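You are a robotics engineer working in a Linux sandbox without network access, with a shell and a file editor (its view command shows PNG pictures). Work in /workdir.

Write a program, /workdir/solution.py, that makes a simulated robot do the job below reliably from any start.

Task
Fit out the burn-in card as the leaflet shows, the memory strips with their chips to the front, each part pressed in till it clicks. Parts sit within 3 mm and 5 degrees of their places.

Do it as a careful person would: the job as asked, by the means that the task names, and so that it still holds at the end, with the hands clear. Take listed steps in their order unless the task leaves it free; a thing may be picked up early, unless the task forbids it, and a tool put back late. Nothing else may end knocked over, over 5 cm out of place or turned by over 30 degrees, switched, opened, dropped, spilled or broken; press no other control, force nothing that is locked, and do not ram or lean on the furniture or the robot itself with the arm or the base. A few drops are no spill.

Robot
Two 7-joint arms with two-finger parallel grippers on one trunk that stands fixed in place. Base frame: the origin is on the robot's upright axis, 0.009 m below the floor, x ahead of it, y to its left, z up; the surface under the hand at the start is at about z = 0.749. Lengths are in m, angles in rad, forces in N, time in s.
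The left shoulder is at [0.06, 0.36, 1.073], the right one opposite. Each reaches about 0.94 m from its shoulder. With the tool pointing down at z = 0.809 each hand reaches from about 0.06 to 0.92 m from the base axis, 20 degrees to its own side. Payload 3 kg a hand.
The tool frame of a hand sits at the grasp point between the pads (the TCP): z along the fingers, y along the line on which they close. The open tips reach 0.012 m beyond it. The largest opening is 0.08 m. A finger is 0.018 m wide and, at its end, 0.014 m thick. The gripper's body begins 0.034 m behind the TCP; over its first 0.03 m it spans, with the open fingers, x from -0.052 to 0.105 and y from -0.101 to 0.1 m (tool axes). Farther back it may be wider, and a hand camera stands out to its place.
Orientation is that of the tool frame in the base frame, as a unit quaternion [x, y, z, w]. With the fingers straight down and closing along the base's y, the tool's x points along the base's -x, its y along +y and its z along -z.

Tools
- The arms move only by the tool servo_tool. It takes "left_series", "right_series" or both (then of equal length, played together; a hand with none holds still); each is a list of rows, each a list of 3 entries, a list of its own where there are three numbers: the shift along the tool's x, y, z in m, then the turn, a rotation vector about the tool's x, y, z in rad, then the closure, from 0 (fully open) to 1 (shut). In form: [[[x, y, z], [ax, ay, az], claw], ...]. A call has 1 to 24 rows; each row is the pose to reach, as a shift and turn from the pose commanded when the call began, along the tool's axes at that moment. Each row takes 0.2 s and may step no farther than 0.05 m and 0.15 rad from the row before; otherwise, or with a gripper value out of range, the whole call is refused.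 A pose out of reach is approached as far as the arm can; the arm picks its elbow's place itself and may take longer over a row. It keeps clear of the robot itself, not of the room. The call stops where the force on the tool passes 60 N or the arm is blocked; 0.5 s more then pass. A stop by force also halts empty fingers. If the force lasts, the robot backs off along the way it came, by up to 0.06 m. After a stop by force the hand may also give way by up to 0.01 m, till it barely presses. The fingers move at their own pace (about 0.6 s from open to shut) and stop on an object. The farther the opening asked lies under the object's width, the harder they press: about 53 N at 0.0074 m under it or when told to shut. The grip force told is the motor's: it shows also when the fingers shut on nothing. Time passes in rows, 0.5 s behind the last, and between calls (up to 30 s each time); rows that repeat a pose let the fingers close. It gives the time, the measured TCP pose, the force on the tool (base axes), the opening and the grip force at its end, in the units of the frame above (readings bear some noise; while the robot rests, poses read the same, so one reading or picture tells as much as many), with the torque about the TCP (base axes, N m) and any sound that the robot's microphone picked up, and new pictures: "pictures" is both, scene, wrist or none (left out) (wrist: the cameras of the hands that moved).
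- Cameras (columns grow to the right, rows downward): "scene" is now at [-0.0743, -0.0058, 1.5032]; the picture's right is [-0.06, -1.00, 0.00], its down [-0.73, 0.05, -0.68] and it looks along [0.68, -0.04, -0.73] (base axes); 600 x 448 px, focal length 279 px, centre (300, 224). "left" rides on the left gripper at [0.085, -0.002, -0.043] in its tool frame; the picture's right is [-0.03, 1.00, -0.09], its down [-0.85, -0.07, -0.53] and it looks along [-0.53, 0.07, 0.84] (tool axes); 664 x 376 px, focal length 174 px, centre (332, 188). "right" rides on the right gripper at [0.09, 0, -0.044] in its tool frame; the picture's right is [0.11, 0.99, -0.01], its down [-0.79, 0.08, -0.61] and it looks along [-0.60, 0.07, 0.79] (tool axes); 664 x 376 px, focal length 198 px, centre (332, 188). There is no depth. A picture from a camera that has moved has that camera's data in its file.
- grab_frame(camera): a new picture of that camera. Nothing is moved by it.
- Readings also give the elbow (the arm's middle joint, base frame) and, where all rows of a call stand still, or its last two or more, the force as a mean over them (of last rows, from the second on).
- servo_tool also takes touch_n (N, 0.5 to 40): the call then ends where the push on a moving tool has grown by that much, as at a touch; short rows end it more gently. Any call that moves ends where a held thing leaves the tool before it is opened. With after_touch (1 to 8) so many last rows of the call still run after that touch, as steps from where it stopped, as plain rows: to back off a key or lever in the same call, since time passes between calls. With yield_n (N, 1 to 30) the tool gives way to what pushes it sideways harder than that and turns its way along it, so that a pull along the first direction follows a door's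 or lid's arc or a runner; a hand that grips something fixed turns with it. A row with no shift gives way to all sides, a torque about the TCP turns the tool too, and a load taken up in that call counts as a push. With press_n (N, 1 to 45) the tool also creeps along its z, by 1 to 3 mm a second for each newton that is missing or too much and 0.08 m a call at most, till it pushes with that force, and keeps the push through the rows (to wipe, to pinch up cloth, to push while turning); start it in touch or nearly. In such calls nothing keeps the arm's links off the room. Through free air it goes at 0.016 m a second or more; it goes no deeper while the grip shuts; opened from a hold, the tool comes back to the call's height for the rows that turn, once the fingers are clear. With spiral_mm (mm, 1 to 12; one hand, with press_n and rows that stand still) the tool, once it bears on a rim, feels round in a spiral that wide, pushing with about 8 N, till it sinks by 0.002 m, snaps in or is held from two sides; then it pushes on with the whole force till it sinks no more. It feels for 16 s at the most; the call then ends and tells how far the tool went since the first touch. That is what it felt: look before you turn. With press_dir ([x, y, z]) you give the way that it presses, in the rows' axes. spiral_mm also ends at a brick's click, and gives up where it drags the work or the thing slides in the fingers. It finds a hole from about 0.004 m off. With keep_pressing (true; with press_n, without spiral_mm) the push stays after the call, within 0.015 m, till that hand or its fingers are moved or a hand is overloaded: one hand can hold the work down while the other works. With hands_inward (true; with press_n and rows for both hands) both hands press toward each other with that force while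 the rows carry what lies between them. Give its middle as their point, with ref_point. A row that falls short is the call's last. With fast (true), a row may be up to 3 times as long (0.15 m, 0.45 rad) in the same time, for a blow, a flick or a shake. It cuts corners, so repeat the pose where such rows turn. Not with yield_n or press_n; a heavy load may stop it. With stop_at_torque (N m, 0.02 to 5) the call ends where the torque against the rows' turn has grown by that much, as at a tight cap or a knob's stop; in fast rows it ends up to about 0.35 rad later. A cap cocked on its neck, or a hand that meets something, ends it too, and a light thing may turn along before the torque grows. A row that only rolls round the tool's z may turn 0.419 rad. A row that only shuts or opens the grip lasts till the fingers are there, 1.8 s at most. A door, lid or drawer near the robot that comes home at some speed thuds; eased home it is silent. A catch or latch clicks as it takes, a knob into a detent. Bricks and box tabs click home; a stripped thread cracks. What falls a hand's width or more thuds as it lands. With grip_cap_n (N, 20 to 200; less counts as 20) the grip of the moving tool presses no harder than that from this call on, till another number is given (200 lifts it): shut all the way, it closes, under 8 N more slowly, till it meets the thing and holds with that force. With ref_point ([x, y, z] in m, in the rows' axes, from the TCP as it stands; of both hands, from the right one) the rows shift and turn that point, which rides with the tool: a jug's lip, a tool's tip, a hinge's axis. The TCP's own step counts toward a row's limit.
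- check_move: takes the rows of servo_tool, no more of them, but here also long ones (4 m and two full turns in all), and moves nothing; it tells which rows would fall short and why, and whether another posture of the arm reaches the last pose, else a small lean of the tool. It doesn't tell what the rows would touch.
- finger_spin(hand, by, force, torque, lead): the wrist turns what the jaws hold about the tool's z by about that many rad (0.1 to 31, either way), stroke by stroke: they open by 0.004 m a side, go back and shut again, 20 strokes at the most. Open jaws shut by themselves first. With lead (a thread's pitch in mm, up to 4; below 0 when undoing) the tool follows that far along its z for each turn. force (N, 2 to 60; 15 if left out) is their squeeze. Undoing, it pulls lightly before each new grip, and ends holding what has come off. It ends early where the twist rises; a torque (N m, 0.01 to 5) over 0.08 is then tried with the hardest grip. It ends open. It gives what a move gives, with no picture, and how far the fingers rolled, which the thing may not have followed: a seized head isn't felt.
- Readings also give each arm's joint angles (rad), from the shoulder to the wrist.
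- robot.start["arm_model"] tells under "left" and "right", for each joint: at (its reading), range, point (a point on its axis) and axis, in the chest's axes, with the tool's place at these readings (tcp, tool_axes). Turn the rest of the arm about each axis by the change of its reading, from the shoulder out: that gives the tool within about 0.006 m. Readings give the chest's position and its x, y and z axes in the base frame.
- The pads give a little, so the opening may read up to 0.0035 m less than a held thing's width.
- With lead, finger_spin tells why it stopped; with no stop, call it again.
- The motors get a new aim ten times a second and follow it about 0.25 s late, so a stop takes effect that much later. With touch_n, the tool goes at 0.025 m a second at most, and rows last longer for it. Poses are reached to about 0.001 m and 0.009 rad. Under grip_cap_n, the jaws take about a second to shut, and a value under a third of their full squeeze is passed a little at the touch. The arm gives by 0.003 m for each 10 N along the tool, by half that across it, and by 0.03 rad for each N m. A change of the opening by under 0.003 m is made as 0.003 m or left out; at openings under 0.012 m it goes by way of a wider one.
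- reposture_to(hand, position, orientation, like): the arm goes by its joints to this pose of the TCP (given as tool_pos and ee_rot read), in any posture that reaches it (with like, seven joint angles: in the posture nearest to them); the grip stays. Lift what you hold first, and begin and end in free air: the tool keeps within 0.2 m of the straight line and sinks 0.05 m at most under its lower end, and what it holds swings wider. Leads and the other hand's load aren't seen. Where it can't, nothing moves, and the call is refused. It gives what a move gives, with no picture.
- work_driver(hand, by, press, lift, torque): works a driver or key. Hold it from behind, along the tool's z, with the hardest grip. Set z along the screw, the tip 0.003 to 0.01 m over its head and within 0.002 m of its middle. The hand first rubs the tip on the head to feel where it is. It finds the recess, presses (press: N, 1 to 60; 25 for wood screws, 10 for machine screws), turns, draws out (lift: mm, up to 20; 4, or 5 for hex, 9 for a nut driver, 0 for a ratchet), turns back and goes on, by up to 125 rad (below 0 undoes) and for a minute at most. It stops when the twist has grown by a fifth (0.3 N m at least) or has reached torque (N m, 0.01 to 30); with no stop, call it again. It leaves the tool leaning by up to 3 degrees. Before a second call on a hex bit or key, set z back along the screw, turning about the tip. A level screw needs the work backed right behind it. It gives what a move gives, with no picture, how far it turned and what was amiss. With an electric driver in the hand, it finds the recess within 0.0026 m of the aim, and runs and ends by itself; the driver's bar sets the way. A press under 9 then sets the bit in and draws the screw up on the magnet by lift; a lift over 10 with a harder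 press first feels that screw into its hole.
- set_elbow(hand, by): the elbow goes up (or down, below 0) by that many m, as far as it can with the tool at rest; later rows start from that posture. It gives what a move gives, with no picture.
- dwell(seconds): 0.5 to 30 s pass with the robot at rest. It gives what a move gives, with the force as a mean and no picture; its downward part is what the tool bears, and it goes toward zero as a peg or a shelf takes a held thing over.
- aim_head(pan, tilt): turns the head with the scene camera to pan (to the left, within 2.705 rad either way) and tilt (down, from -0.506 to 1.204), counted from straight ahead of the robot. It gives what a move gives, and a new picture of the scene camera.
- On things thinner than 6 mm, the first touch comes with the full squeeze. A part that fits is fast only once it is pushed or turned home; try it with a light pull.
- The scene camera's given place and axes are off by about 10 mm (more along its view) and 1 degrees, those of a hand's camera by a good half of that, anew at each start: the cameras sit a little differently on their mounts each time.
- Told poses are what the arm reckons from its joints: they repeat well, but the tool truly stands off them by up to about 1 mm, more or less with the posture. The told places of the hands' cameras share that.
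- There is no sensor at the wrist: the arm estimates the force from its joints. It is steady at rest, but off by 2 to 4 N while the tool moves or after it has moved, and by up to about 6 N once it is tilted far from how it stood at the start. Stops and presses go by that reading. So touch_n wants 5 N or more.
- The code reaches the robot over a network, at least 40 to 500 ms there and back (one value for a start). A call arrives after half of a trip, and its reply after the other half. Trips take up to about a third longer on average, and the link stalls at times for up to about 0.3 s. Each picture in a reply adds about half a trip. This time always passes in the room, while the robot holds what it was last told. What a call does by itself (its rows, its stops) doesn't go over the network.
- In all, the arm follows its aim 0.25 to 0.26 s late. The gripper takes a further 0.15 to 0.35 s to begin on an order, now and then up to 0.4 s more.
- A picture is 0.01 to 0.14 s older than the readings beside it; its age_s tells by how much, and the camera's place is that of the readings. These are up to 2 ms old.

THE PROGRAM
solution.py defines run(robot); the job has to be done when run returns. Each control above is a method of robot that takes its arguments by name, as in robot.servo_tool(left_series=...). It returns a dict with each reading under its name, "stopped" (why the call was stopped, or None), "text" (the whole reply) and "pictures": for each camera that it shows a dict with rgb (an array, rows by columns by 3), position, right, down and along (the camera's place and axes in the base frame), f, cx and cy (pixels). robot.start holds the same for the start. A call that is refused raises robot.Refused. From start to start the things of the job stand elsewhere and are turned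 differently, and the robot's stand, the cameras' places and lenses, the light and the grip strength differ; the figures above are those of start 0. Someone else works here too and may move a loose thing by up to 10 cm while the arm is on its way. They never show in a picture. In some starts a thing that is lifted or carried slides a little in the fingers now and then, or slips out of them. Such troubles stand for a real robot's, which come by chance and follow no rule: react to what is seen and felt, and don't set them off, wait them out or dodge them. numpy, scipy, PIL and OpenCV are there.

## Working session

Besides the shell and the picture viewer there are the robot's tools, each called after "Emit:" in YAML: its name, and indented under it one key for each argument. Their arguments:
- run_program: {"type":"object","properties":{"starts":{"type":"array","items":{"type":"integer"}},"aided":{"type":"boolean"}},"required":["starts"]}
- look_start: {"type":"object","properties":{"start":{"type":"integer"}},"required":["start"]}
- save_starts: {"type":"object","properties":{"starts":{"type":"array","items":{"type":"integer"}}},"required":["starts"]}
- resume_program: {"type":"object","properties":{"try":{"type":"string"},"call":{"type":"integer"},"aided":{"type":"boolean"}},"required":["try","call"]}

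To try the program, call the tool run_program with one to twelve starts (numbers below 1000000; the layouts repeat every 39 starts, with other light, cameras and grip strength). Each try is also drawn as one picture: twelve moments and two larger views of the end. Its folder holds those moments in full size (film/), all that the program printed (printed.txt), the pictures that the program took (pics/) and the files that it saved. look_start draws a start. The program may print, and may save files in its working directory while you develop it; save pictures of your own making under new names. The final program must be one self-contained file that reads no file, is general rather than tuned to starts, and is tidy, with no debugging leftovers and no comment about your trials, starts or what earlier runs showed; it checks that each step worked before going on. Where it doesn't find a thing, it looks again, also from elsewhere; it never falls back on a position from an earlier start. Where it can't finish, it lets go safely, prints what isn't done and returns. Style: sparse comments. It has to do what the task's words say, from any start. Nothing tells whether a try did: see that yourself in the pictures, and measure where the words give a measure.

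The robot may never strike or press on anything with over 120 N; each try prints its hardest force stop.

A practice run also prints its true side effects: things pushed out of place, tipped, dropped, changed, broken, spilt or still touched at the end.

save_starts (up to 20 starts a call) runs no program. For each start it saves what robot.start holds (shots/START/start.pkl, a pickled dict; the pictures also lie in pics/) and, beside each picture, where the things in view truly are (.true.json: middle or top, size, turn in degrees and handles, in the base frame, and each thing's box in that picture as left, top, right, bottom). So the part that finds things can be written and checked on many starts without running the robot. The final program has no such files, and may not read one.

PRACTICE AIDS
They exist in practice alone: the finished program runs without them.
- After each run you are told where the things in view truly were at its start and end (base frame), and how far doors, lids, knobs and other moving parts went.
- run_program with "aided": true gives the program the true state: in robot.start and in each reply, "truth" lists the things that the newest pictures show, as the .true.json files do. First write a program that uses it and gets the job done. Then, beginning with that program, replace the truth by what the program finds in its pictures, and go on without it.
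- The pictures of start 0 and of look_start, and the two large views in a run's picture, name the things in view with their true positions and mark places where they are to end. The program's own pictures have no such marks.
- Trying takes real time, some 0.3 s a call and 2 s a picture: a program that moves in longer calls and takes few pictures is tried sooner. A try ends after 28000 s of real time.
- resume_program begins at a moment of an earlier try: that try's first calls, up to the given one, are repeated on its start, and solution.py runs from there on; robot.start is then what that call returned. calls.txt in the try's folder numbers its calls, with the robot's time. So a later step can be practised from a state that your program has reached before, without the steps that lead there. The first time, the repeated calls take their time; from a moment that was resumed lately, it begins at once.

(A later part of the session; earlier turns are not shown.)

```bash
cd /workdir && ls && wc -l src/*.py && cat build.sh && cat src/60_job.py
```

```text
base.py
build.sh
cal0.pkl
cal0.py
dev
mont.py
o.py
pics
pr.sh
runs
shots
solution.py
src
start0
t.py
tr.py
v
   194 src/10_geometry.py
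    80 src/20_models.py
   112 src/30_camera.py
    75 src/35_card.py
    78 src/38_room.py
   372 src/40_parts.py
   252 src/45_bench.py
   275 src/50_arm.py
   695 src/60_job.py
  2133 total
cd /workdir; cat src/*.py dev/wrap.py > solution.py; [ -n "$1" ] && sed -i "s/^SKIP = ()/SKIP = '$1'/" solution.py; [ -n "$2" ] && sed -i "s/^DROP = {}/DROP = $2/" solution.py; python3 -c "import solution"


# ---------------------------------------------------------------- the job

Way = namedtuple('Way', 'cost arm part grip width rough pull', defaults=(False, None))


class Job:
    def __init__(self, robot):
        self.robot, self.reply, self.clicked, self.card_lost = robot, robot.start, False, False
        self.bench, self.random = Bench(), np.random.default_rng(0)
        self.arms = [Arm(self, 'right', -1), Arm(self, 'left', 1)]
        self.overview, self.survey_shots, self.hints = [], [], {kind: [] for kind in BODY}
        self.failed, self.vain_searches = [], 0
        self.kind = self.mouth = self.places = self.rest_force = self.trouble = None

    def note(self, reply):
        self.reply = reply
        self.clicked |= self.rest_force is not None and 'snap' in str(reply.get('heard'))
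        if reply.get('heard'): log('  heard', reply.get('heard'))  #D
        for arm in self.arms:
            if arm.load and arm.is_empty:
                arm.load = None
                if not (arm.other.load or self.clicked):
                    self.places = None
                    self.hints[self.kind] += [(arm.pose @ inv(arm.grip))[:3, 3]] * 2
                    log('  lost at', arm.pose[:3, 3].round())  #D
                    arm.aim = arm.pose
                    arm.other.aim = arm.other.pose
                    raise Trouble('it slipped out of the fingers')
        return reply

    @property
    def shape(self):
        return self.bench.shape(self.kind)

    @property
    def seats(self):
        return self.bench.seats(self.kind, self.mouth)

    @property
    def station(self):
        """The spot on the mat in front of the card over which the hands meet."""
        return apply(self.bench.card, np.array([0, -185, -BOARD * self.bench.scale]))

    def nearest_arm(self, place):
        return min(self.arms, key=lambda arm: norm(place - arm.shoulder))

    # ------------------------------------------------------------ looking

    def look_down(self):
        """Takes pictures from above everything and finds the card roughly."""
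        for reach in (0, 70, -70):
            self.overview = []
            for arm in self.arms:
                for y in (400, 60):
                    arm.travel(frame([550 - y / 6 + reach, y * arm.side, 1070], tool(180, 8)))
                    self.overview += arm.shoot_pair(60)
            level = frame([650, 0, self.bench.card[2, 3]])
            card, _, likeness = max((spot_card(shot, level, 330) for shot in self.overview[2::4]), key=lambda found: found[2])
            log('card like', round(likeness, 2))  #D
            if likeness > .3:
                return card
        raise Trouble("the card isn't in sight")

    def set_up(self):
        """Finds the card and calibrates both hand cameras on it."""
        bench = self.bench
        bench.card, bench.scale, bench.cloud = self.look_down(), .97, np.zeros((0, 3))
        bench.see(self.overview)
        for arm in self.arms:
            middle, shots = heading(bench.card[:3, 3] - arm.shoulder) + 180 - 45 * arm.side, []
            for twist, tilt, distance in CALIBRATION_VIEWS + self.random.uniform(-3, 3, CALIBRATION_VIEWS.shape):
                changes = np.array(list(itertools.product((1, .8), range(-30, 31, 10), (0, 40))))
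                poses = np.array([viewpoint(bench.card[:3, 3], middle - arm.side * twist * share, tilt + lean, distance + more)
                                  for share, lean, more in changes])
                poses = poses[np.argsort(abs(changes - [1, 0, 0]) @ [60, 1, .5] + 15 * arm.strain(poses))]
                free = bench.wide.depth(apply(poses, np.vstack(hand_points(80)))).max(1) < -10
                if any(map(arm.visit, poses[free & (arm.strain(poses) < .9)][:8:2])):
                    shots.append(arm.shoot())
            if len(shots) < 7:
                raise Trouble("the card can't be seen from enough sides")
            first = arm is self.arms[0]
            card, scale, share = calibrate(shots, bench.card, bench.scale, 4 if first else .1)
            log('cal', arm.name, len(shots), card[:3, 3], round(scale, 4), round(share, 2), arm.camera.error)  #D
            if share < .4:
                raise Trouble("the card's sockets can't be made out")
            if first:
                bench.card, bench.table = card, card[2, 3] - BOARD * scale
            bench.scale = scale
            front = apply(card, np.array([(x, y, -BOARD) for x in range(-200, 201, 20) for y in range(-220, -99, 20)]))
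            arm.camera.mat = np.median(np.vstack([sample(shot.rgb, shot.project(front)[None])[0, shot.sees(front)]
                                                  for shot in shots]), 0)
            arm.offset, arm.aim = arm.offset + (bench.card - card)[:3, 3], shifted(arm.aim, (bench.card - card)[:3, 3])

    def track_card(self, shots):
        """Updates the card's pose; tells whether it was found near where it was."""
        bench = self.bench
        shape, reaches = Shape(bench.card_solids(), spacing=2.5), (8, 6, 4, 3, 2, 2, 1.5, 1.2)
        start = frame([*bench.card[:2, 3], bench.table + BOARD * bench.scale], bench.card[:3, :3])
        fits = [fit_edges(shots, shape, start, FLAT, reaches=reaches[skip:]) for skip in (0, 2, 4)]
        if all(share < .29 for _, share in fits):
            for shift in itertools.product(range(-30, 31, 6), range(-30, 31, 6), [0]):
                card, share = fit_edges(shots, shape, shifted(start, shift), FLAT, reaches=reaches)
                fits.append((card, share - .08))
        card, share = max(fits, key=lambda fit: fit[1])
        log('  track', difference(card, bench.card)[[0, 1, 2, 5]], np.round([s for _, s in fits[:3]] + [share], 2))  #D
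        keep('track', shots, bench.card, card, list(bench.fitted))  #D
        self.card_lost = share < .29
        if not self.card_lost:
            bench.card = card
        return not self.card_lost

    def find_card_again(self):
        bench = self.bench
        bench.card = self.look_down()
        bench.chart()
        if not self.track_card(self.nearest_arm(bench.card[:3, 3]).look(bench.card[:3, 3], 220, 3)):
            raise Trouble("the card's sockets can't be made out")
        self.places = None

    def survey(self):
        """Maps the bench around the card."""
        bench, shots = self.bench, []
        for spot in SURVEY + self.random.uniform(-40, 40, SURVEY.shape) if self.survey_shots else SURVEY[2:-1]:
            place = apply(bench.card, np.r_[spot, -BOARD])
            shots += self.arms[int(spot[0] < 0)].look(place, 235, 1)
        for shot in self.overview:
            shot.correct(shot.camera.error)
        bench.cloud = np.zeros((0, 3))
        bench.see(self.overview)
        bench.cloud = bench.cloud[bench.cloud[:, 2] > bench.table + 60]
        self.survey_shots, self.places = shots, {}
        for place in self.likely_places('holder')[:2]:
            holder, share = locate_holder(self.shots_of(place), bench.shape('holder'), place, bench.table)
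            log('holder', holder[:3, 3], round(share, 2), len(shots))  #D
            if share > .33:
                bench.stands['holder'] = holder
                break
        bench.see(shots)
        keep('survey', shots, bench.cloud, bench.card, bench.stands, list(bench.fitted))  #D

    def likely_places(self, kind):
        bench = self.bench
        known = placed(bench.card_solids(), bench.card)
        places = likely_places(self.survey_shots[::2], kind, apply(bench.card, np.array([50, 0, -BOARD])), 500, known)
        return [place for place in places[:20] if bench.near.depth(place) < 55 and self.shots_of(place)]

    def shots_of(self, place):
        pairs = [pair for pair in zip(self.survey_shots[::2], self.survey_shots[1::2])
                 if pair[0].sees(place[None])[0] and self.bench.in_sight(place, pair[0].eye[None])[0]]
        return sum(sorted(pairs, key=lambda pair: norm(pair[0].eye - place))[:3], ())

    def leads(self):
        """The places at which to look for the part, the likeliest first."""
        bench, kind = self.bench, self.kind
        if self.places is None:
            self.survey()
        if kind not in self.places:
            places = self.likely_places(kind)[:6] + [place for place in bench.lumps() if kind == 'sink' and self.shots_of(place)]
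            if kind != 'strip':
                scene = Shape(bench.known(), spacing=4)
                fits = [locate(self.shots_of(place), self.shape, place, bench.table, scene) for place in places]
                log('leads', [(T[:2, 3].round().tolist(), round(float(share), 2)) for T, share in fits])  #D
                places = [np.r_[T[:2, 3], max(apply(T, self.shape.corners)[:, 2].min(), bench.table + 5)]
                          for T, share in sorted(fits, key=lambda fit: -fit[1]) if share > .3]
            self.places[kind] = [tuple(place) for place in places[:5]]
        self.places[kind][:0] = [(x, y, 5 + bench.exact.depth(np.array([x, y, 0]))) for x, y, _ in self.hints[kind]]
        self.hints[kind] = []
        return self.places[kind]

    def defer(self, lead):
        self.places[self.kind].sort(key=lambda other: other == lead)

    def sightings(self, leads):
        """Looks closely at the leads; yields each with the poses of the parts found there."""
        bench, kind = self.bench, self.kind
        for lead in list(leads):
            place = np.array(lead)
            shots = self.nearest_arm(place).look(place + (20 if kind == 'strip' else 5) * Z, 150, 3)
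            if len(shots) < 4:
                continue
            bench.see(shots)
            keep('look', shots, kind, place, bench.table, bench.known())  #D
            poses = self.strips(shots, place) if kind == 'strip' else self.loose_part(shots, place)
            if poses:
                yield lead, poses
            else:
                self.places[kind].remove(lead)

    def loose_part(self, shots, place, racked=()):
        """The part's pose in a list, which is empty if it doesn't fit the shots or another kind fits them better."""
        bench, scene = self.bench, Shape(self.bench.known(racked), spacing=4)
        T, share = locate(shots, self.shape, place, bench.table, scene)
        log('  locate', T[:3, 3], round(share, 2), off(self, T))  #D
        if share < max(.5 - .03 * self.vain_searches, .42) or bench.is_fitted(T):
            return []
        for kind in BODY.keys() - {self.kind, 'strip'} if share < .7 and self.kind != 'strip' else ():
            rival, rival_share = locate(shots, bench.shape(kind), place, bench.table, scene)
            if rival_share > share and norm((rival - T)[:3, 3]) < 18:
                log('  rather', kind, round(rival_share, 2))  #D
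                return []
        return [T]

    def strips(self, shots, place):
        """The poses of the strips near the place, in their rack or astray."""
        bench, upright = self.bench, self.upright_strips(shots, place)
        racked = list(filter(bench.is_racked, upright))
        for stray in self.loose_part(shots, place, racked) if len(racked + bench.fitted) < len(RACK_SLOTS) else ():
            return [stray] + [T for T in upright if norm((apply(inv(stray) @ T, 15 * Z) - 15 * Z)[1:]) > 6]
        return upright

    def upright_strips(self, shots, place, aside=45):
        """Also finds the rack in which they stand."""
        bench = self.bench
        strips = [T for T in standing_strips(shots, place, bench.table, bench.scale) if not bench.is_fitted(T)]
        if not strips:
            return []
        middle, across = np.mean(strips, 0)[:3, 3], .75 * strips[0][:3, 1]
        arm = self.nearest_arm(middle)
        if norm((middle - place)[:2]) > aside and (nearer := arm.look(middle + 5 * Z, 150, 3)):
            return self.upright_strips(nearer, middle, 2 * aside)
        shots = [arm.shoot() for _ in arm.views(middle, 150, (Z + across, Z - across))] + shots[2::2]
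        keep('strips', shots, strips)  #D
        fits = refine_strips(shots, self.shape, strips, bench.table + RACKED * bench.scale)
        for (T, share), S in zip(fits, strips): log('  strip', difference(inv(S) @ T, np.eye(4)).round(1), round(share, 2), off(self, T))  #D
        rack, share = locate_rack(shots, bench.shape('rack'), [T for T, _ in fits], bench.table, bench.scale)
        log('  rack', rack[:2, 3], round(share, 2))  #D
        if share > .42:
            bench.stands['rack'] = rack
        return [T for T, share in fits if share > (.25 if bench.is_racked(T) else .4)]

    # ------------------------------------------------------------ planning

    def pose_costs(self, poses, gap):
        """For each arm, the costs of bringing its hand to the poses."""
        strains = {arm: arm.strain(np.array([poses, shifted(poses, 50 * Z), poses @ frame(-45 * Z)])).max(0) for arm in self.arms}
        costs = np.full(len(poses), np.inf)
        k = np.flatnonzero((np.minimum(*strains.values()) < 1) & (poses[:, 2, 2] < -.55))
        costs[k] = self.bench.crowding(poses[k], gap)
        return {arm: np.where(strain < 1, costs + 2 * strain ** 2, np.inf) for arm, strain in strains.items()}

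    def seat_costs(self, grips, gaps):
        """For each arm, the costs of pressing the part in with the grips, either way round."""
        costs = [[self.pose_costs(seat @ grips, gap) for gap in gaps] for seat in self.seats]
        return {arm: np.max([[cost[arm] for cost in row] for row in costs], 1) for arm in self.arms}

    def weigh_seating(self, limit=5.5):
        """Works out for each arm what each grip would cost at the socket, and the grips to take a part over with."""
        self.seating, self.takers = [], {arm: [] for arm in self.arms}
        for width, grips, weak, awkward in grips_of(self.kind, self.bench.scale):
            k = np.flatnonzero(awkward < limit)
            self.seating.append({arm: np.full(len(grips), np.inf) for arm in self.arms})
            for arm, costs in self.seat_costs(grips[k], [width, width + SLACK]).items():
                self.seating[-1][arm][k] = costs = costs.min(0) + awkward[k] + weak[k]
                self.takers[arm] += [(costs[i], width, grips[k[i]]) for i in np.argsort(costs)[:250] if costs[i] < 8]
        for takers in self.takers.values():
            takers.sort(key=lambda taker: taker[0])

    def pick_costs(self, poses, width):
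        """For each arm, the costs of gripping in the poses; one like an earlier attempt costs more."""
< truncated lines 292-431 >
...)
            log('  dragged', (arm.aim - arm.pose)[:3, 3], arm.read('ft_force'))  #D
        arm.go(shifted(arm.aim, 30 * Z), 8)

    def take(self, way):
        """Grips the part and lifts it free of any stand."""
        arm, grip, width = way.arm, way.grip, way.width
        T, shot = self.come_near(way, width + SLACK)
        above, goal = arm.aim, T @ grip
        arm.go(goal @ frame(-45 * Z))
        grounded = self.bench.exact.depth(apply(goal, hand_points(round(width))[0])).max() > -1.6
        left = arm.feel(goal[:3, 2] * 30, 4)
        left = left + 15 if left else arm.feel(goal[:3, 2] * (15 + 3 * grounded), 1.5)
        log('  down', grounded, round(left, 1), arm.read('ft_force'))  #D
        if left > (7 if grounded else 2.5):
            arm.go(above, 8)
            raise Trouble('something is in the way of the fingers')
        if grounded and left:  # the hand backs off after a touch
            arm.go(shifted(arm.aim, -min(left, 3) * Z))
        arm.close_on(self.shape, T, width, width if way.rough else 4)
        if T[2, 2] < .95 or self.bench.is_on_mat(self.shape, T):
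            return arm.go(shifted(arm.aim, 22 * Z), 4)
        arm.wiggle_up()
        arm.go(above, 8)
        after = arm.shoot(); keep('lift', [shot, after], self.kind); log('  change', round(change(shot, after), 4))  #D
        if change(shot, after) > .02:  #D
        #F if change(shot, arm.shoot()) > .02:
            arm.go(shifted(goal, 18 * Z), 8)
            arm.feel(-18 * Z, 3)
            arm.let_go()
            raise Trouble('its holder came along with it')

    def inspect(self, arm):
        """Shows the part to the other hand's camera to learn how it sits in the fingers."""
        viewer, shots = arm.other, []
        holding = frame(self.station + 120 * Z, tool(-90 * arm.side, 70))
        middle = inv(arm.grip)[:3, 3] * [1, 1, 0]
        eye = apply(holding, np.array([115, 0, 70] if self.kind == 'strip' else [78, 0, 56]))
        view = viewpoint(eye, 90 * arm.side, 60, 0)
        outside = shifted(view, [0, 120 * viewer.side, 30])
        for roll in (-30, 45, 120, 190):
            pose = holding @ frame(R=turn(Z * roll * arm.side)) @ frame(-middle)
            if shots:
                arm.play(arm.line(arm.aim, pose) + [pose])
            else:
                viewer.park()
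                arm.play(arm.route(pose))
                viewer.jaws = 80
                viewer.play(viewer.route(outside) + viewer.line(outside, view) + [view])
            shots.append(viewer.shoot_other())
        viewer.go(outside)
        keep('held', shots, self.kind, inv(arm.grip))  #D
        T, share = locate_held(shots, self.shape, inv(arm.grip) @ BOTH_WAYS[:2 if self.kind == 'strip' else 1], .5, 48)
        log('  held', arm.name, difference(T, inv(arm.grip)).round(1), round(share, 2), off(self, arm.pose @ T))  #D
        if share < .4:
            raise Trouble("it can't be made out in the fingers")
        arm.grip = inv(T)

    def hand_over(self, giver):
        """Has the other hand look at the part and take it over if it can; gives the arm that then holds it."""
        taker, shots = giver.other, []
        T, planned = self.meeting(giver)
        giver.travel(T @ giver.grip)
        taker.jaws, views = 50, taker.approach(T @ planned)
        taker.travel(views[0], together=True)
        for view in views:
            taker.go(view)
            shots.append(taker.shoot_other())
        keep('offer', shots, self.kind, inv(giver.grip))  #D
        slid, turned = (locate_held(shots, self.shape, [inv(giver.grip)], .01, play) for play in (0, 48))
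        T, share = turned if turned[1] > slid[1] + .2 else slid
        log('  offer', giver.name, difference(T, inv(giver.grip)).round(1), round(share, 2), off(self, giver.pose @ T))  #D
        if share < .45:
            taker.go(views[0])
            self.inspect(giver)
            return giver
        giver.grip, T = centred(inv(T)), giver.pose @ T
        offer = self.taker_for(giver, lambda grip: norm(difference(grip, planned)[3:]) < 22, -.9)
        if not offer:
            taker.go(views[0])
            return giver
        _, width, grip = offer
        log('  taker', round(_, 1), 'w', round(width), grip[:3, 3], grip[:3, 2])  #D
        taker.jaws = width + SLACK
        taker.go(T @ grip @ frame(-35 * Z))
        taker.go(T @ grip @ frame(-18 * Z), 9)
        if taker.feel(taker.aim[:3, 2] * 18, 3) > 1.5:
            taker.go(T @ grip @ frame(-45 * Z), 8)
            raise Trouble('the hands are in the way of each other')
        taker.close_on(self.shape, T, width)
        giver.let_go()
        return taker

    def put_down(self, arm):
        """Lays the part on a free spot that both hands reach."""
        bench, shape = self.bench, arm.load
        spots = self.station + list(itertools.product(range(-80, 21, 20), range(-160, 161, 20), [0]))
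        room = cv2.distanceTransform((bench.near.heights < bench.table).astype(np.uint8), cv2.DIST_L2, 3) * AREA[2]
        spot = spots[np.argmax(np.minimum(room[bench.near.cells(spots)], 85) - norm(spots - self.station, axis=1) / 10)]
        turns = np.array([tool(azimuth, tilt) for azimuth in range(0, 360, 30) for tilt in range(-30, 51, 2)])
        parts = frame(spot, turns @ arm.grip[:3, :3].T)
        parts = shifted(parts, np.outer(bench.table - apply(parts, shape.corners)[..., 2].min(1), Z))
        poses = parts @ arm.grip
        tips = apply(poses, hand_points(round(arm.gap))[0])[..., 2].min(1)
        costs = self.pose_costs(shifted(poses, np.outer(np.maximum(bench.table - tips, 0), Z)), arm.gap + SLACK)[arm]
        costs += [norm(difference(levelled(shape, T), T)) / 3 for T in parts]
        arm.travel(shifted(poses[costs.argmin()], 25 * Z))
        arm.feel(-30 * Z, 1.5)
        arm.let_go()
        self.hints[self.kind].append(spot)

    def hover(self, arm, way):
        """Brings the part close over its socket, looking where the card now is; tells whether it got there."""
        plunge, shots, self.rest_force = PLUNGE[self.kind] * self.bench.scale, [], None
        arm.travel(shifted(self.seats[way] @ arm.grip, (plunge + 50) * Z))
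        for height in (12, 5):
            shots.append(arm.shoot())
            if not self.track_card(shots):
                raise Trouble('the card was moved')
            goal = shifted(self.seats[way] @ arm.grip, (plunge + height) * Z)
            drop = (goal - arm.aim)[:3, 3] * Z
            if norm(difference(shifted(arm.aim, drop), goal)) > 1.5:
                arm.go(shifted(goal, -drop), 12)
            if arm.feel(drop, 4) > 2:
                arm.go(shifted(arm.aim, 20 * Z), 5)
                return False
        return True

    def insert(self, arm, way):
        """Feels the part into its socket and presses it; tells whether it may be let go there."""
        home, plunge, rim = self.seats[way] @ arm.grip, PLUNGE[self.kind] * self.bench.scale, 0
        self.clicked, self.rest_force = False, arm.read('ft_force')
        # A strip's slot has a wide, tight funnel: it wants a push, not a search.
        for k, offset in enumerate(SEARCH[:1] if self.kind == 'strip' else SEARCH):
            if k:
                arm.go(shifted(arm.aim, 4 * Z))
            arm.go(shifted(home, self.bench.card[:3, :3] @ [*offset, max(plunge, rim - 1) + 4]), 4)
            arm.feel((home - arm.aim)[2, 3] * Z, 1)
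            log('  touch', offset, difference(arm.pose, home).round(1), arm.read('ft_force') - self.rest_force, off(self, arm.pose @ inv(arm.grip)))  #D
            height = (arm.pose - home)[2, 3]
            entered, rim = self.clicked or height < max(plunge - 1.6, rim - 2.8), max(rim, height)
            if entered or height > plunge + 7:
                break
        if height < plunge + 7:
            self.press(arm, home, np.inf if entered else max(plunge + .3, height - 2.5))
            log('  pressed', self.clicked, difference(arm.pose, home).round(1))  #D
        return self.clicked or entered or arm.feel(25 * Z, 2, 12) > 15

    def press(self, arm, home, rim):
        """Pushes straight down, harder step by step till it clicks, but only gently while it is higher than the rim."""
        for force in (12, 20, 28, 36, 43, 48, 50):
            height = (arm.pose - home)[2, 3]
            if self.clicked or height < -2.5 or (force > 20 and height > rim):
                break
            missing = force * Z - (arm.read('ft_force') - self.rest_force)
            outward = unit((arm.aim[:3, 3] - arm.shoulder) * [1, 1, 0])
            goal = shifted(arm.aim, -missing * [.12, .12, .5] - .1 * missing[2] * outward)
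            stopped = arm.play(arm.line(arm.aim, goal, 1.5) + [goal] * 2)
            log('   push', (arm.pose - arm.aim)[:3, 3].round(1), (arm.read('ft_force') - self.rest_force).round(), round((arm.pose - home)[2, 3], 1))  #D
            if stopped:
                break
        arm.play(arm.line(arm.aim, frame(arm.pose[:3, 3], arm.aim[:3, :3]), 4))

    def press_with_fingertips(self, arm):
        poses = self.seats[0] @ frame((self.shape.corners[:, 2].max() + 12) * Z, np.array([tool(90), tool(-90)]))
        home = poses[arm.strain(poses).argmin()]
        arm.travel(shifted(home, 25 * Z))
        arm.set_jaws(0, grip_cap_n=20)
        self.rest_force = arm.read('ft_force')
        arm.feel(-26 * Z, 1.5)
        log('  fingertips', (arm.pose - home)[2, 3])  #D
        if (arm.pose - home)[2, 3] < PLUNGE[self.kind]:
            self.press(arm, home, PLUNGE[self.kind] - 1)
        arm.go(shifted(home, 25 * Z), 8)

    def seat(self, arm):
        """Brings the held part into its socket, by way of the other hand if need be, and presses it home."""
        balked = 0
        for _ in range(6):
            _, awkward = hold_costs([arm.grip], np.array(BODY[self.kind]) * self.bench.scale / 2)
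            costs = self.seat_costs(shifted(arm.grip, .7 * Z)[None], [arm.gap + SLACK - 2])[arm][:, 0] + awkward
            log('  seat cost', costs)  #D
            way = next((way for way in np.argsort(costs) if costs[way] < 10 and arm.reaches(self.seats[way] @ arm.grip)), None)
            if way is None:
                arm = self.hand_over(arm)
                continue
            if self.hover(arm, way) and self.insert(arm, way):
                arm.let_go()
                return arm
            balked += 1
            if balked == 3:
                self.hints[self.kind].append(self.seats[0][:3, 3])
                break
            self.inspect(arm)
        raise Trouble("it doesn't go into its socket")

    def will_be_barred(self, T):
        """Tells whether the fitted strips would leave hardly a way to the part at T."""
        bench = self.bench
        bench.chart([apply(T, self.shape.corners)], 5, [apply(bench.seats(kind, mouth)[0], bench.shape(kind).corners)
                                                        for kind, mouths in STEPS[:2] for mouth in mouths])
        ways = self.rough_ways(T)
        bench.chart()
        log('  barred?', len(ways))  #D
        return len(ways) < 60

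    def bring_forward(self):
        """Lays in the open any part of the kind that is on the card, or behind it where it couldn't be got at later."""
        bench, hinted = self.bench, len(self.hints[self.kind])
        leads = [lead for k, lead in enumerate(self.leads())
                 if k < hinted or (abs(apply(inv(bench.card), np.array(lead)) - [0, 130, 0]) < [190, 50, 50]).all()]
        self.weigh_seating(0)
        for lead, (T,) in self.sightings(leads):
            if (bench.is_on_card(T) or self.will_be_barred(T)) and self.pick(lead, [T]):
                self.free_hands()

    def fit(self):
        """One go at fetching a part and fitting it."""
        bench, self.clicked, self.rest_force = self.bench, False, None
        if self.card_lost:
            self.find_card_again()
        leads = self.leads()
        self.weigh_seating()
        arm = next(filter(None, itertools.starmap(self.pick, self.sightings(leads))), None)
        if not arm:
            self.places, self.vain_searches = None, self.vain_searches + 1
            raise Trouble("it wasn't found where a hand can take it")
        arm = self.seat(arm)
        keep('seated', [arm.shoot()], self.kind, self.seats[0])  #D
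        if not self.clicked:
            self.press_with_fingertips(arm)
        if not self.clicked:
            self.hints[self.kind].append(self.seats[0][:3, 3])
            raise Trouble("it doesn't click in")
        bench.fitted.append((self.kind, inv(bench.card) @ self.seats[0]))
        bench.chart()
        self.failed, self.vain_searches = [], 0
        log('  fitted', off(self, self.seats[0]))  #D

    def free_hands(self):
        for arm in self.arms:
            if arm.load and arm.is_empty:
                arm.load = self.places = None
        for arm in self.arms:
            if arm.load and arm.other.load:
                arm.let_go()
            elif arm.load:
                self.put_down(arm)

    def stand_clear(self):
        for arm in self.arms:
            arm.park()

    def persist(self, step, attempts):
        for _ in range(attempts):
            log(self.kind, self.mouth, 't', self.reply['time_s'])  #D
            try:
                self.free_hands()
                step()
                return True
            except (Trouble, self.robot.Refused, *DEGENERATE_FITS) as trouble:
                log('TROUBLE', trouble)  #D
                if not isinstance(trouble, Trouble): log('CRASH', traceback.format_exc()[-900:])  #D
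                self.trouble = trouble
        return False


CALIBRATION_VIEWS = np.array([(-130, 25, 195), (-130, -15, 215), (-45, -25, 215), (-45, 5, 330), (-45, 20, 150),
                              (40, -22, 215), (40, 22, 150), (130, 35, 300), (130, 35, 160), (130, 5, 195)])
SURVEY = np.array([(230, -320), (40, -320), (60, -190), (240, -190), (420, -160), (400, 110), (230, -30), (230, 130),
                   (60, 130), (-110, 130), (-290, 90), (-280, -110), (-110, -190), (-170, -320)])
SEARCH = [(0, 0), (0, -1.2), (0, 1.2), (1.2, 0), (-1.2, 0), (0, 0)]
HANDOVER, DETOUR, DRAG = 3, 11, 17
DEGENERATE_FITS = ValueError, IndexError, cv2.error
ATTEMPTS = 12
ATTEMPTS = 9  #D


def run(robot):
    job = Job(robot)
    sockets = [(kind, mouth) for kind, mouths in STEPS for mouth in mouths]
    if job.persist(job.set_up, 3):
        for job.kind, (job.mouth, *_) in STEPS[1:]:
            job.persist(job.bring_forward, 5)
        for job.kind, job.mouth in sockets:
            if job.kind in SKIP: continue  #D
            if not job.persist(job.fit, ATTEMPTS):
                job.failed, FAILS[:] = [], FAILS + [1]  #D
                if len(FAILS) < 2: continue  #D
                break
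    left = [kind for kind, _ in sockets[len(job.bench.fitted):]]
    left = []  #D
    if left:
        print(f'Stopped, since {job.trouble}. Not fitted: {", ".join(left)}.')
    job.persist(job.stand_clear, 3)
```

```bash
cd /workdir && sed -n 225,385p src/60_job.py
```

```text
        fits = refine_strips(shots, self.shape, strips, bench.table + RACKED * bench.scale)
        for (T, share), S in zip(fits, strips): log('  strip', difference(inv(S) @ T, np.eye(4)).round(1), round(share, 2), off(self, T))  #D
        rack, share = locate_rack(shots, bench.shape('rack'), [T for T, _ in fits], bench.table, bench.scale)
        log('  rack', rack[:2, 3], round(share, 2))  #D
        if share > .42:
            bench.stands['rack'] = rack
        return [T for T, share in fits if share > (.25 if bench.is_racked(T) else .4)]

    # ------------------------------------------------------------ planning

    def pose_costs(self, poses, gap):
        """For each arm, the costs of bringing its hand to the poses."""
        strains = {arm: arm.strain(np.array([poses, shifted(poses, 50 * Z), poses @ frame(-45 * Z)])).max(0) for arm in self.arms}
        costs = np.full(len(poses), np.inf)
        k = np.flatnonzero((np.minimum(*strains.values()) < 1) & (poses[:, 2, 2] < -.55))
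        costs[k] = self.bench.crowding(poses[k], gap)
        return {arm: np.where(strain < 1, costs + 2 * strain ** 2, np.inf) for arm, strain in strains.items()}

    def seat_costs(self, grips, gaps):
        """For each arm, the costs of pressing the part in with the grips, either way round."""
        costs = [[self.pose_costs(seat @ grips, gap) for gap in gaps] for seat in self.seats]
        return {arm: np.max([[cost[arm] for cost in row] for row in costs], 1) for arm in self.arms}

    def weigh_seating(self, limit=5.5):
        """Works out for each arm what each grip would cost at the socket, and the grips to take a part over with."""
        self.seating, self.takers = [], {arm: [] for arm in self.arms}
        for width, grips, weak, awkward in grips_of(self.kind, self.bench.scale):
            k = np.flatnonzero(awkward < limit)
            self.seating.append({arm: np.full(len(grips), np.inf) for arm in self.arms})
            for arm, costs in self.seat_costs(grips[k], [width, width + SLACK]).items():
                self.seating[-1][arm][k] = costs = costs.min(0) + awkward[k] + weak[k]
                self.takers[arm] += [(costs[i], width, grips[k[i]]) for i in np.argsort(costs)[:250] if costs[i] < 8]
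        for takers in self.takers.values():
            takers.sort(key=lambda taker: taker[0])

    def pick_costs(self, poses, width):
        """For each arm, the costs of gripping in the poses; one like an earlier attempt costs more."""
        raised = shifted(poses, .8 * Z)
        extra = 6 * (1 + poses[:, 2, 2]) + self.bench.tightness(raised, width + SLACK)
        for failed in self.failed:
            likeness = abs(poses[:, :3, 1] @ failed[:3, 1]) * (poses[:, :3, 2] @ failed[:3, 2])
            extra = extra + 3 * likeness ** 8 * np.exp(-norm((poses - failed)[:, :3, 3], axis=1) / 15)
        return [(arm, costs + extra) for arm, costs in self.pose_costs(raised, width + SLACK).items()]

    def handing_costs(self, giver, grips, width):
        takers = self.takers[giver.other]
        costs, choices = best_takers(grips, width, takers, .8)
        axes = facing(grips[:, :3, 2], np.array([takers[k][2][:3, 2] for k in choices]), giver.side)
        return HANDOVER + costs + np.minimum(giver.strain(frame(self.station + 70 * Z, axes) @ grips), 1.5) ** 2

    def ways_to_pick(self, T):
        """The ways to pick up the part at T, with the cost of what has to follow."""
        ways = []
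        for (width, grips, weak, _), seating in zip(grips_of(self.kind, self.bench.scale), self.seating):
            for arm, costs in self.pick_costs(T @ grips, width):
                costs = costs + weak
                k = np.flatnonzero(costs < min(costs) + 6)
                onward = np.minimum(seating[arm][k], DETOUR)
                if len(k) and self.takers[arm.other] and min(costs[k] + onward) > min(costs) + HANDOVER:
                    onward = np.minimum(onward, self.handing_costs(arm, grips[k], width))
                ways += [Way(cost, arm, T, grip, width) for cost, grip in zip(costs[k] + onward, grips[k])]
        if all(way.cost > DETOUR + 2 for way in ways):
            ways += self.rough_ways(T) + (self.righting_ways(T) if self.kind == 'strip' else [])
        if all(way.cost > DRAG for way in ways) and self.bench.would_slide(self.shape, T):
            ways += self.dragging_ways(T)
        return [way for way in ways if way.cost < 40]

    def rough_ways(self, T):
        ways = []
        for width, poses in rough_grips(self.shape, T):
            for arm, costs in self.pick_costs(poses, width):
                aside = norm(apply(inv(T) @ poses, 7 * Z[None])[:, 0] / [25 if self.kind == 'strip' else 6, 6, 6], axis=1)
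                costs = costs + DETOUR + width / 12 + aside
                ways += [Way(cost, arm, T, grip, width, True) for cost, grip in zip(costs, inv(T) @ poses) if cost < 30]
        return ways

    def righting_ways(self, T):
        ways = []
        for width, poses in righting_grips(self.shape, T):
            extra = DETOUR + self.bench.crowding(poses, 2) + norm((poses - T)[:, :3, 3], axis=1) / 12
            for arm, costs in self.pick_costs(poses, width):
                ways += [Way(cost, arm, T, grip, width, True) for cost, grip in zip(costs + extra, inv(T) @ poses)]
        return ways

    def dragging_ways(self, T):
        (poses, aside), ways = touches(self.shape, T), []
        for arm, costs in self.pick_costs(poses, -SLACK) if len(poses) else ():
            costs = costs + DRAG + 3 * aside
            k = np.argsort(costs)[:120]
            for snag, pull in self.bench.ways_out(self.shape, T):
                later = np.max([self.pose_costs(shifted(poses[k], share * pull + .8 * Z), 0)[arm] for share in (.35, .7, 1)], 0)
                ways += [Way(cost, arm, T, grip, 0, True, pull) for cost, grip in zip(costs[k] + snag + later, inv(T) @ poses[k])]
        return ways

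    def taker_for(self, giver, suits, room):
        """The cost, width and grip with which the other hand can best take the part over, if there is one."""
        takers = [taker for taker in self.takers[giver.other] if suits(taker[2])]
        costs, choices = best_takers(giver.grip[None], giver.gap + 1, takers, room)
        return (costs[0], *takers[choices[0]][1:]) if costs[0] < np.inf else None

    def meeting(self, giver):
        """A low, free pose of the part for handing it over, and the other hand's grip on it."""
        taker, options = giver.other, []
        leans = np.array(list(itertools.product((-15, 0, 15), (-30, -15, 0, 15), (-30, 0, 30))))
        shifts = np.array(list(itertools.product((-35, 0, 25, 70), range(-120, 121, 60), (55, 70, 90, 125))))
        extra = np.add.outer(norm(shifts[:, :2], axis=1) / 400 + shifts[:, 2] / 50, norm(leans, axis=1) / 100).ravel()
        offers = [self.taker_for(giver, lambda grip: grip[:3, 1] @ axis > .9, -.4) for axis in (X, Y, Z, -X, -Y, -Z)]
        for cost, _, grip in filter(None, offers):
            axes = facing(giver.grip[:3, 2], grip[:3, 2], giver.side)
            poses = frame(self.station + shifts[:, None], turn(leans) @ axes).reshape(-1, 4, 4)
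            strain = np.max([giver.strain(poses @ giver.grip), *map(taker.strain, [poses @ grip, *taker.approach(poses @ grip)])], 0)
            options += [(strain[k] + extra[k] + cost / 3, poses[k], grip) for k in np.flatnonzero(strain < .9)]
        options.sort(key=lambda option: option[0])
        free = ((T, grip) for _, T, grip in options[:100] + options[100:2000:10]
                if self.bench.crowding(np.array([T @ giver.grip, T @ grip, *taker.approach(T @ grip)]), 50).max() < .3)
        for T, grip in itertools.islice(free, 0, 40, 4):
            if giver.reaches(T @ giver.grip) and taker.reaches(T @ grip):
                log('  meeting', (T[:3, 3] - self.station).round(), [o and round(float(o[0]), 1) for o in offers], grip[:3, 3], grip[:3, 2])  #D
                return T, grip
        log('  offers', [o and round(float(o[0]), 1) for o in offers], len(options))  #D
        raise Trouble("it can't be fitted as it is held")

    # ------------------------------------------------------------ handling

    def pick(self, lead, poses):
        """Takes up one of the parts at the poses, if there is a way; gives the arm that holds it."""
        bench, shape = self.bench, self.shape
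        solids, margin, ways = [apply(T, shape.corners) for T in poses], 12 if self.kind == 'strip' else 5, []
        for T, solid in zip(poses, solids):
            bench.chart(solids, margin, [other for other in solids if other is not solid])
            ways += self.ways_to_pick(T)
        ways.sort(key=lambda way: way.cost + 25 * bench.is_racked(way.part) + 10 * (way.pull is not None))
        bench.chart()
        way = next((way for way in ways[:5] + ways[5:100:5] if way.arm.reaches(way.part @ way.grip)), None)
        if not way:
            log('  no way', len(ways), ways[:1] and ways[0][0])  #D
            return None
        log('  pick', way.arm.name, round(way.cost, 1), 'rough' * way.rough, way.pull if way.pull is not None else '', 'w', round(way.width), 'tilt', round(norm(way.arm.coordinates(way.part @ way.grip)[3:6])), 'grip', way.grip[:3, 3], off(self, way.part))  #D
        self.failed.append(way.part @ way.grip)
        if len(self.failed) > 2:
            self.defer(lead)
        if way.pull is not None:
            self.drag(way)
            raise Trouble('it had to be drawn into the open first')
        self.take(way)
        if len(poses) == 1:
            self.defer(lead)
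        bench.cloud = bench.beside([apply(way.part, shape.corners)], margin)
        bench.chart()
        if way.rough and self.kind == 'strip' and way.arm.gap < 3:
            way.arm.set_jaws(0, grip_cap_n=200)
            way.arm.grip = centred(way.arm.grip, Y)
            self.inspect(way.arm)
        elif way.rough:
            raise Trouble('it has to be laid in the open first')
        return way.arm

    def come_near(self, way, gap):
        """Brings the hand close to the part and checks that it is still there; gives its pose and the shot."""
        way.arm.jaws = gap
        way.arm.travel(way.part @ way.grip @ frame(-45 * Z))
```

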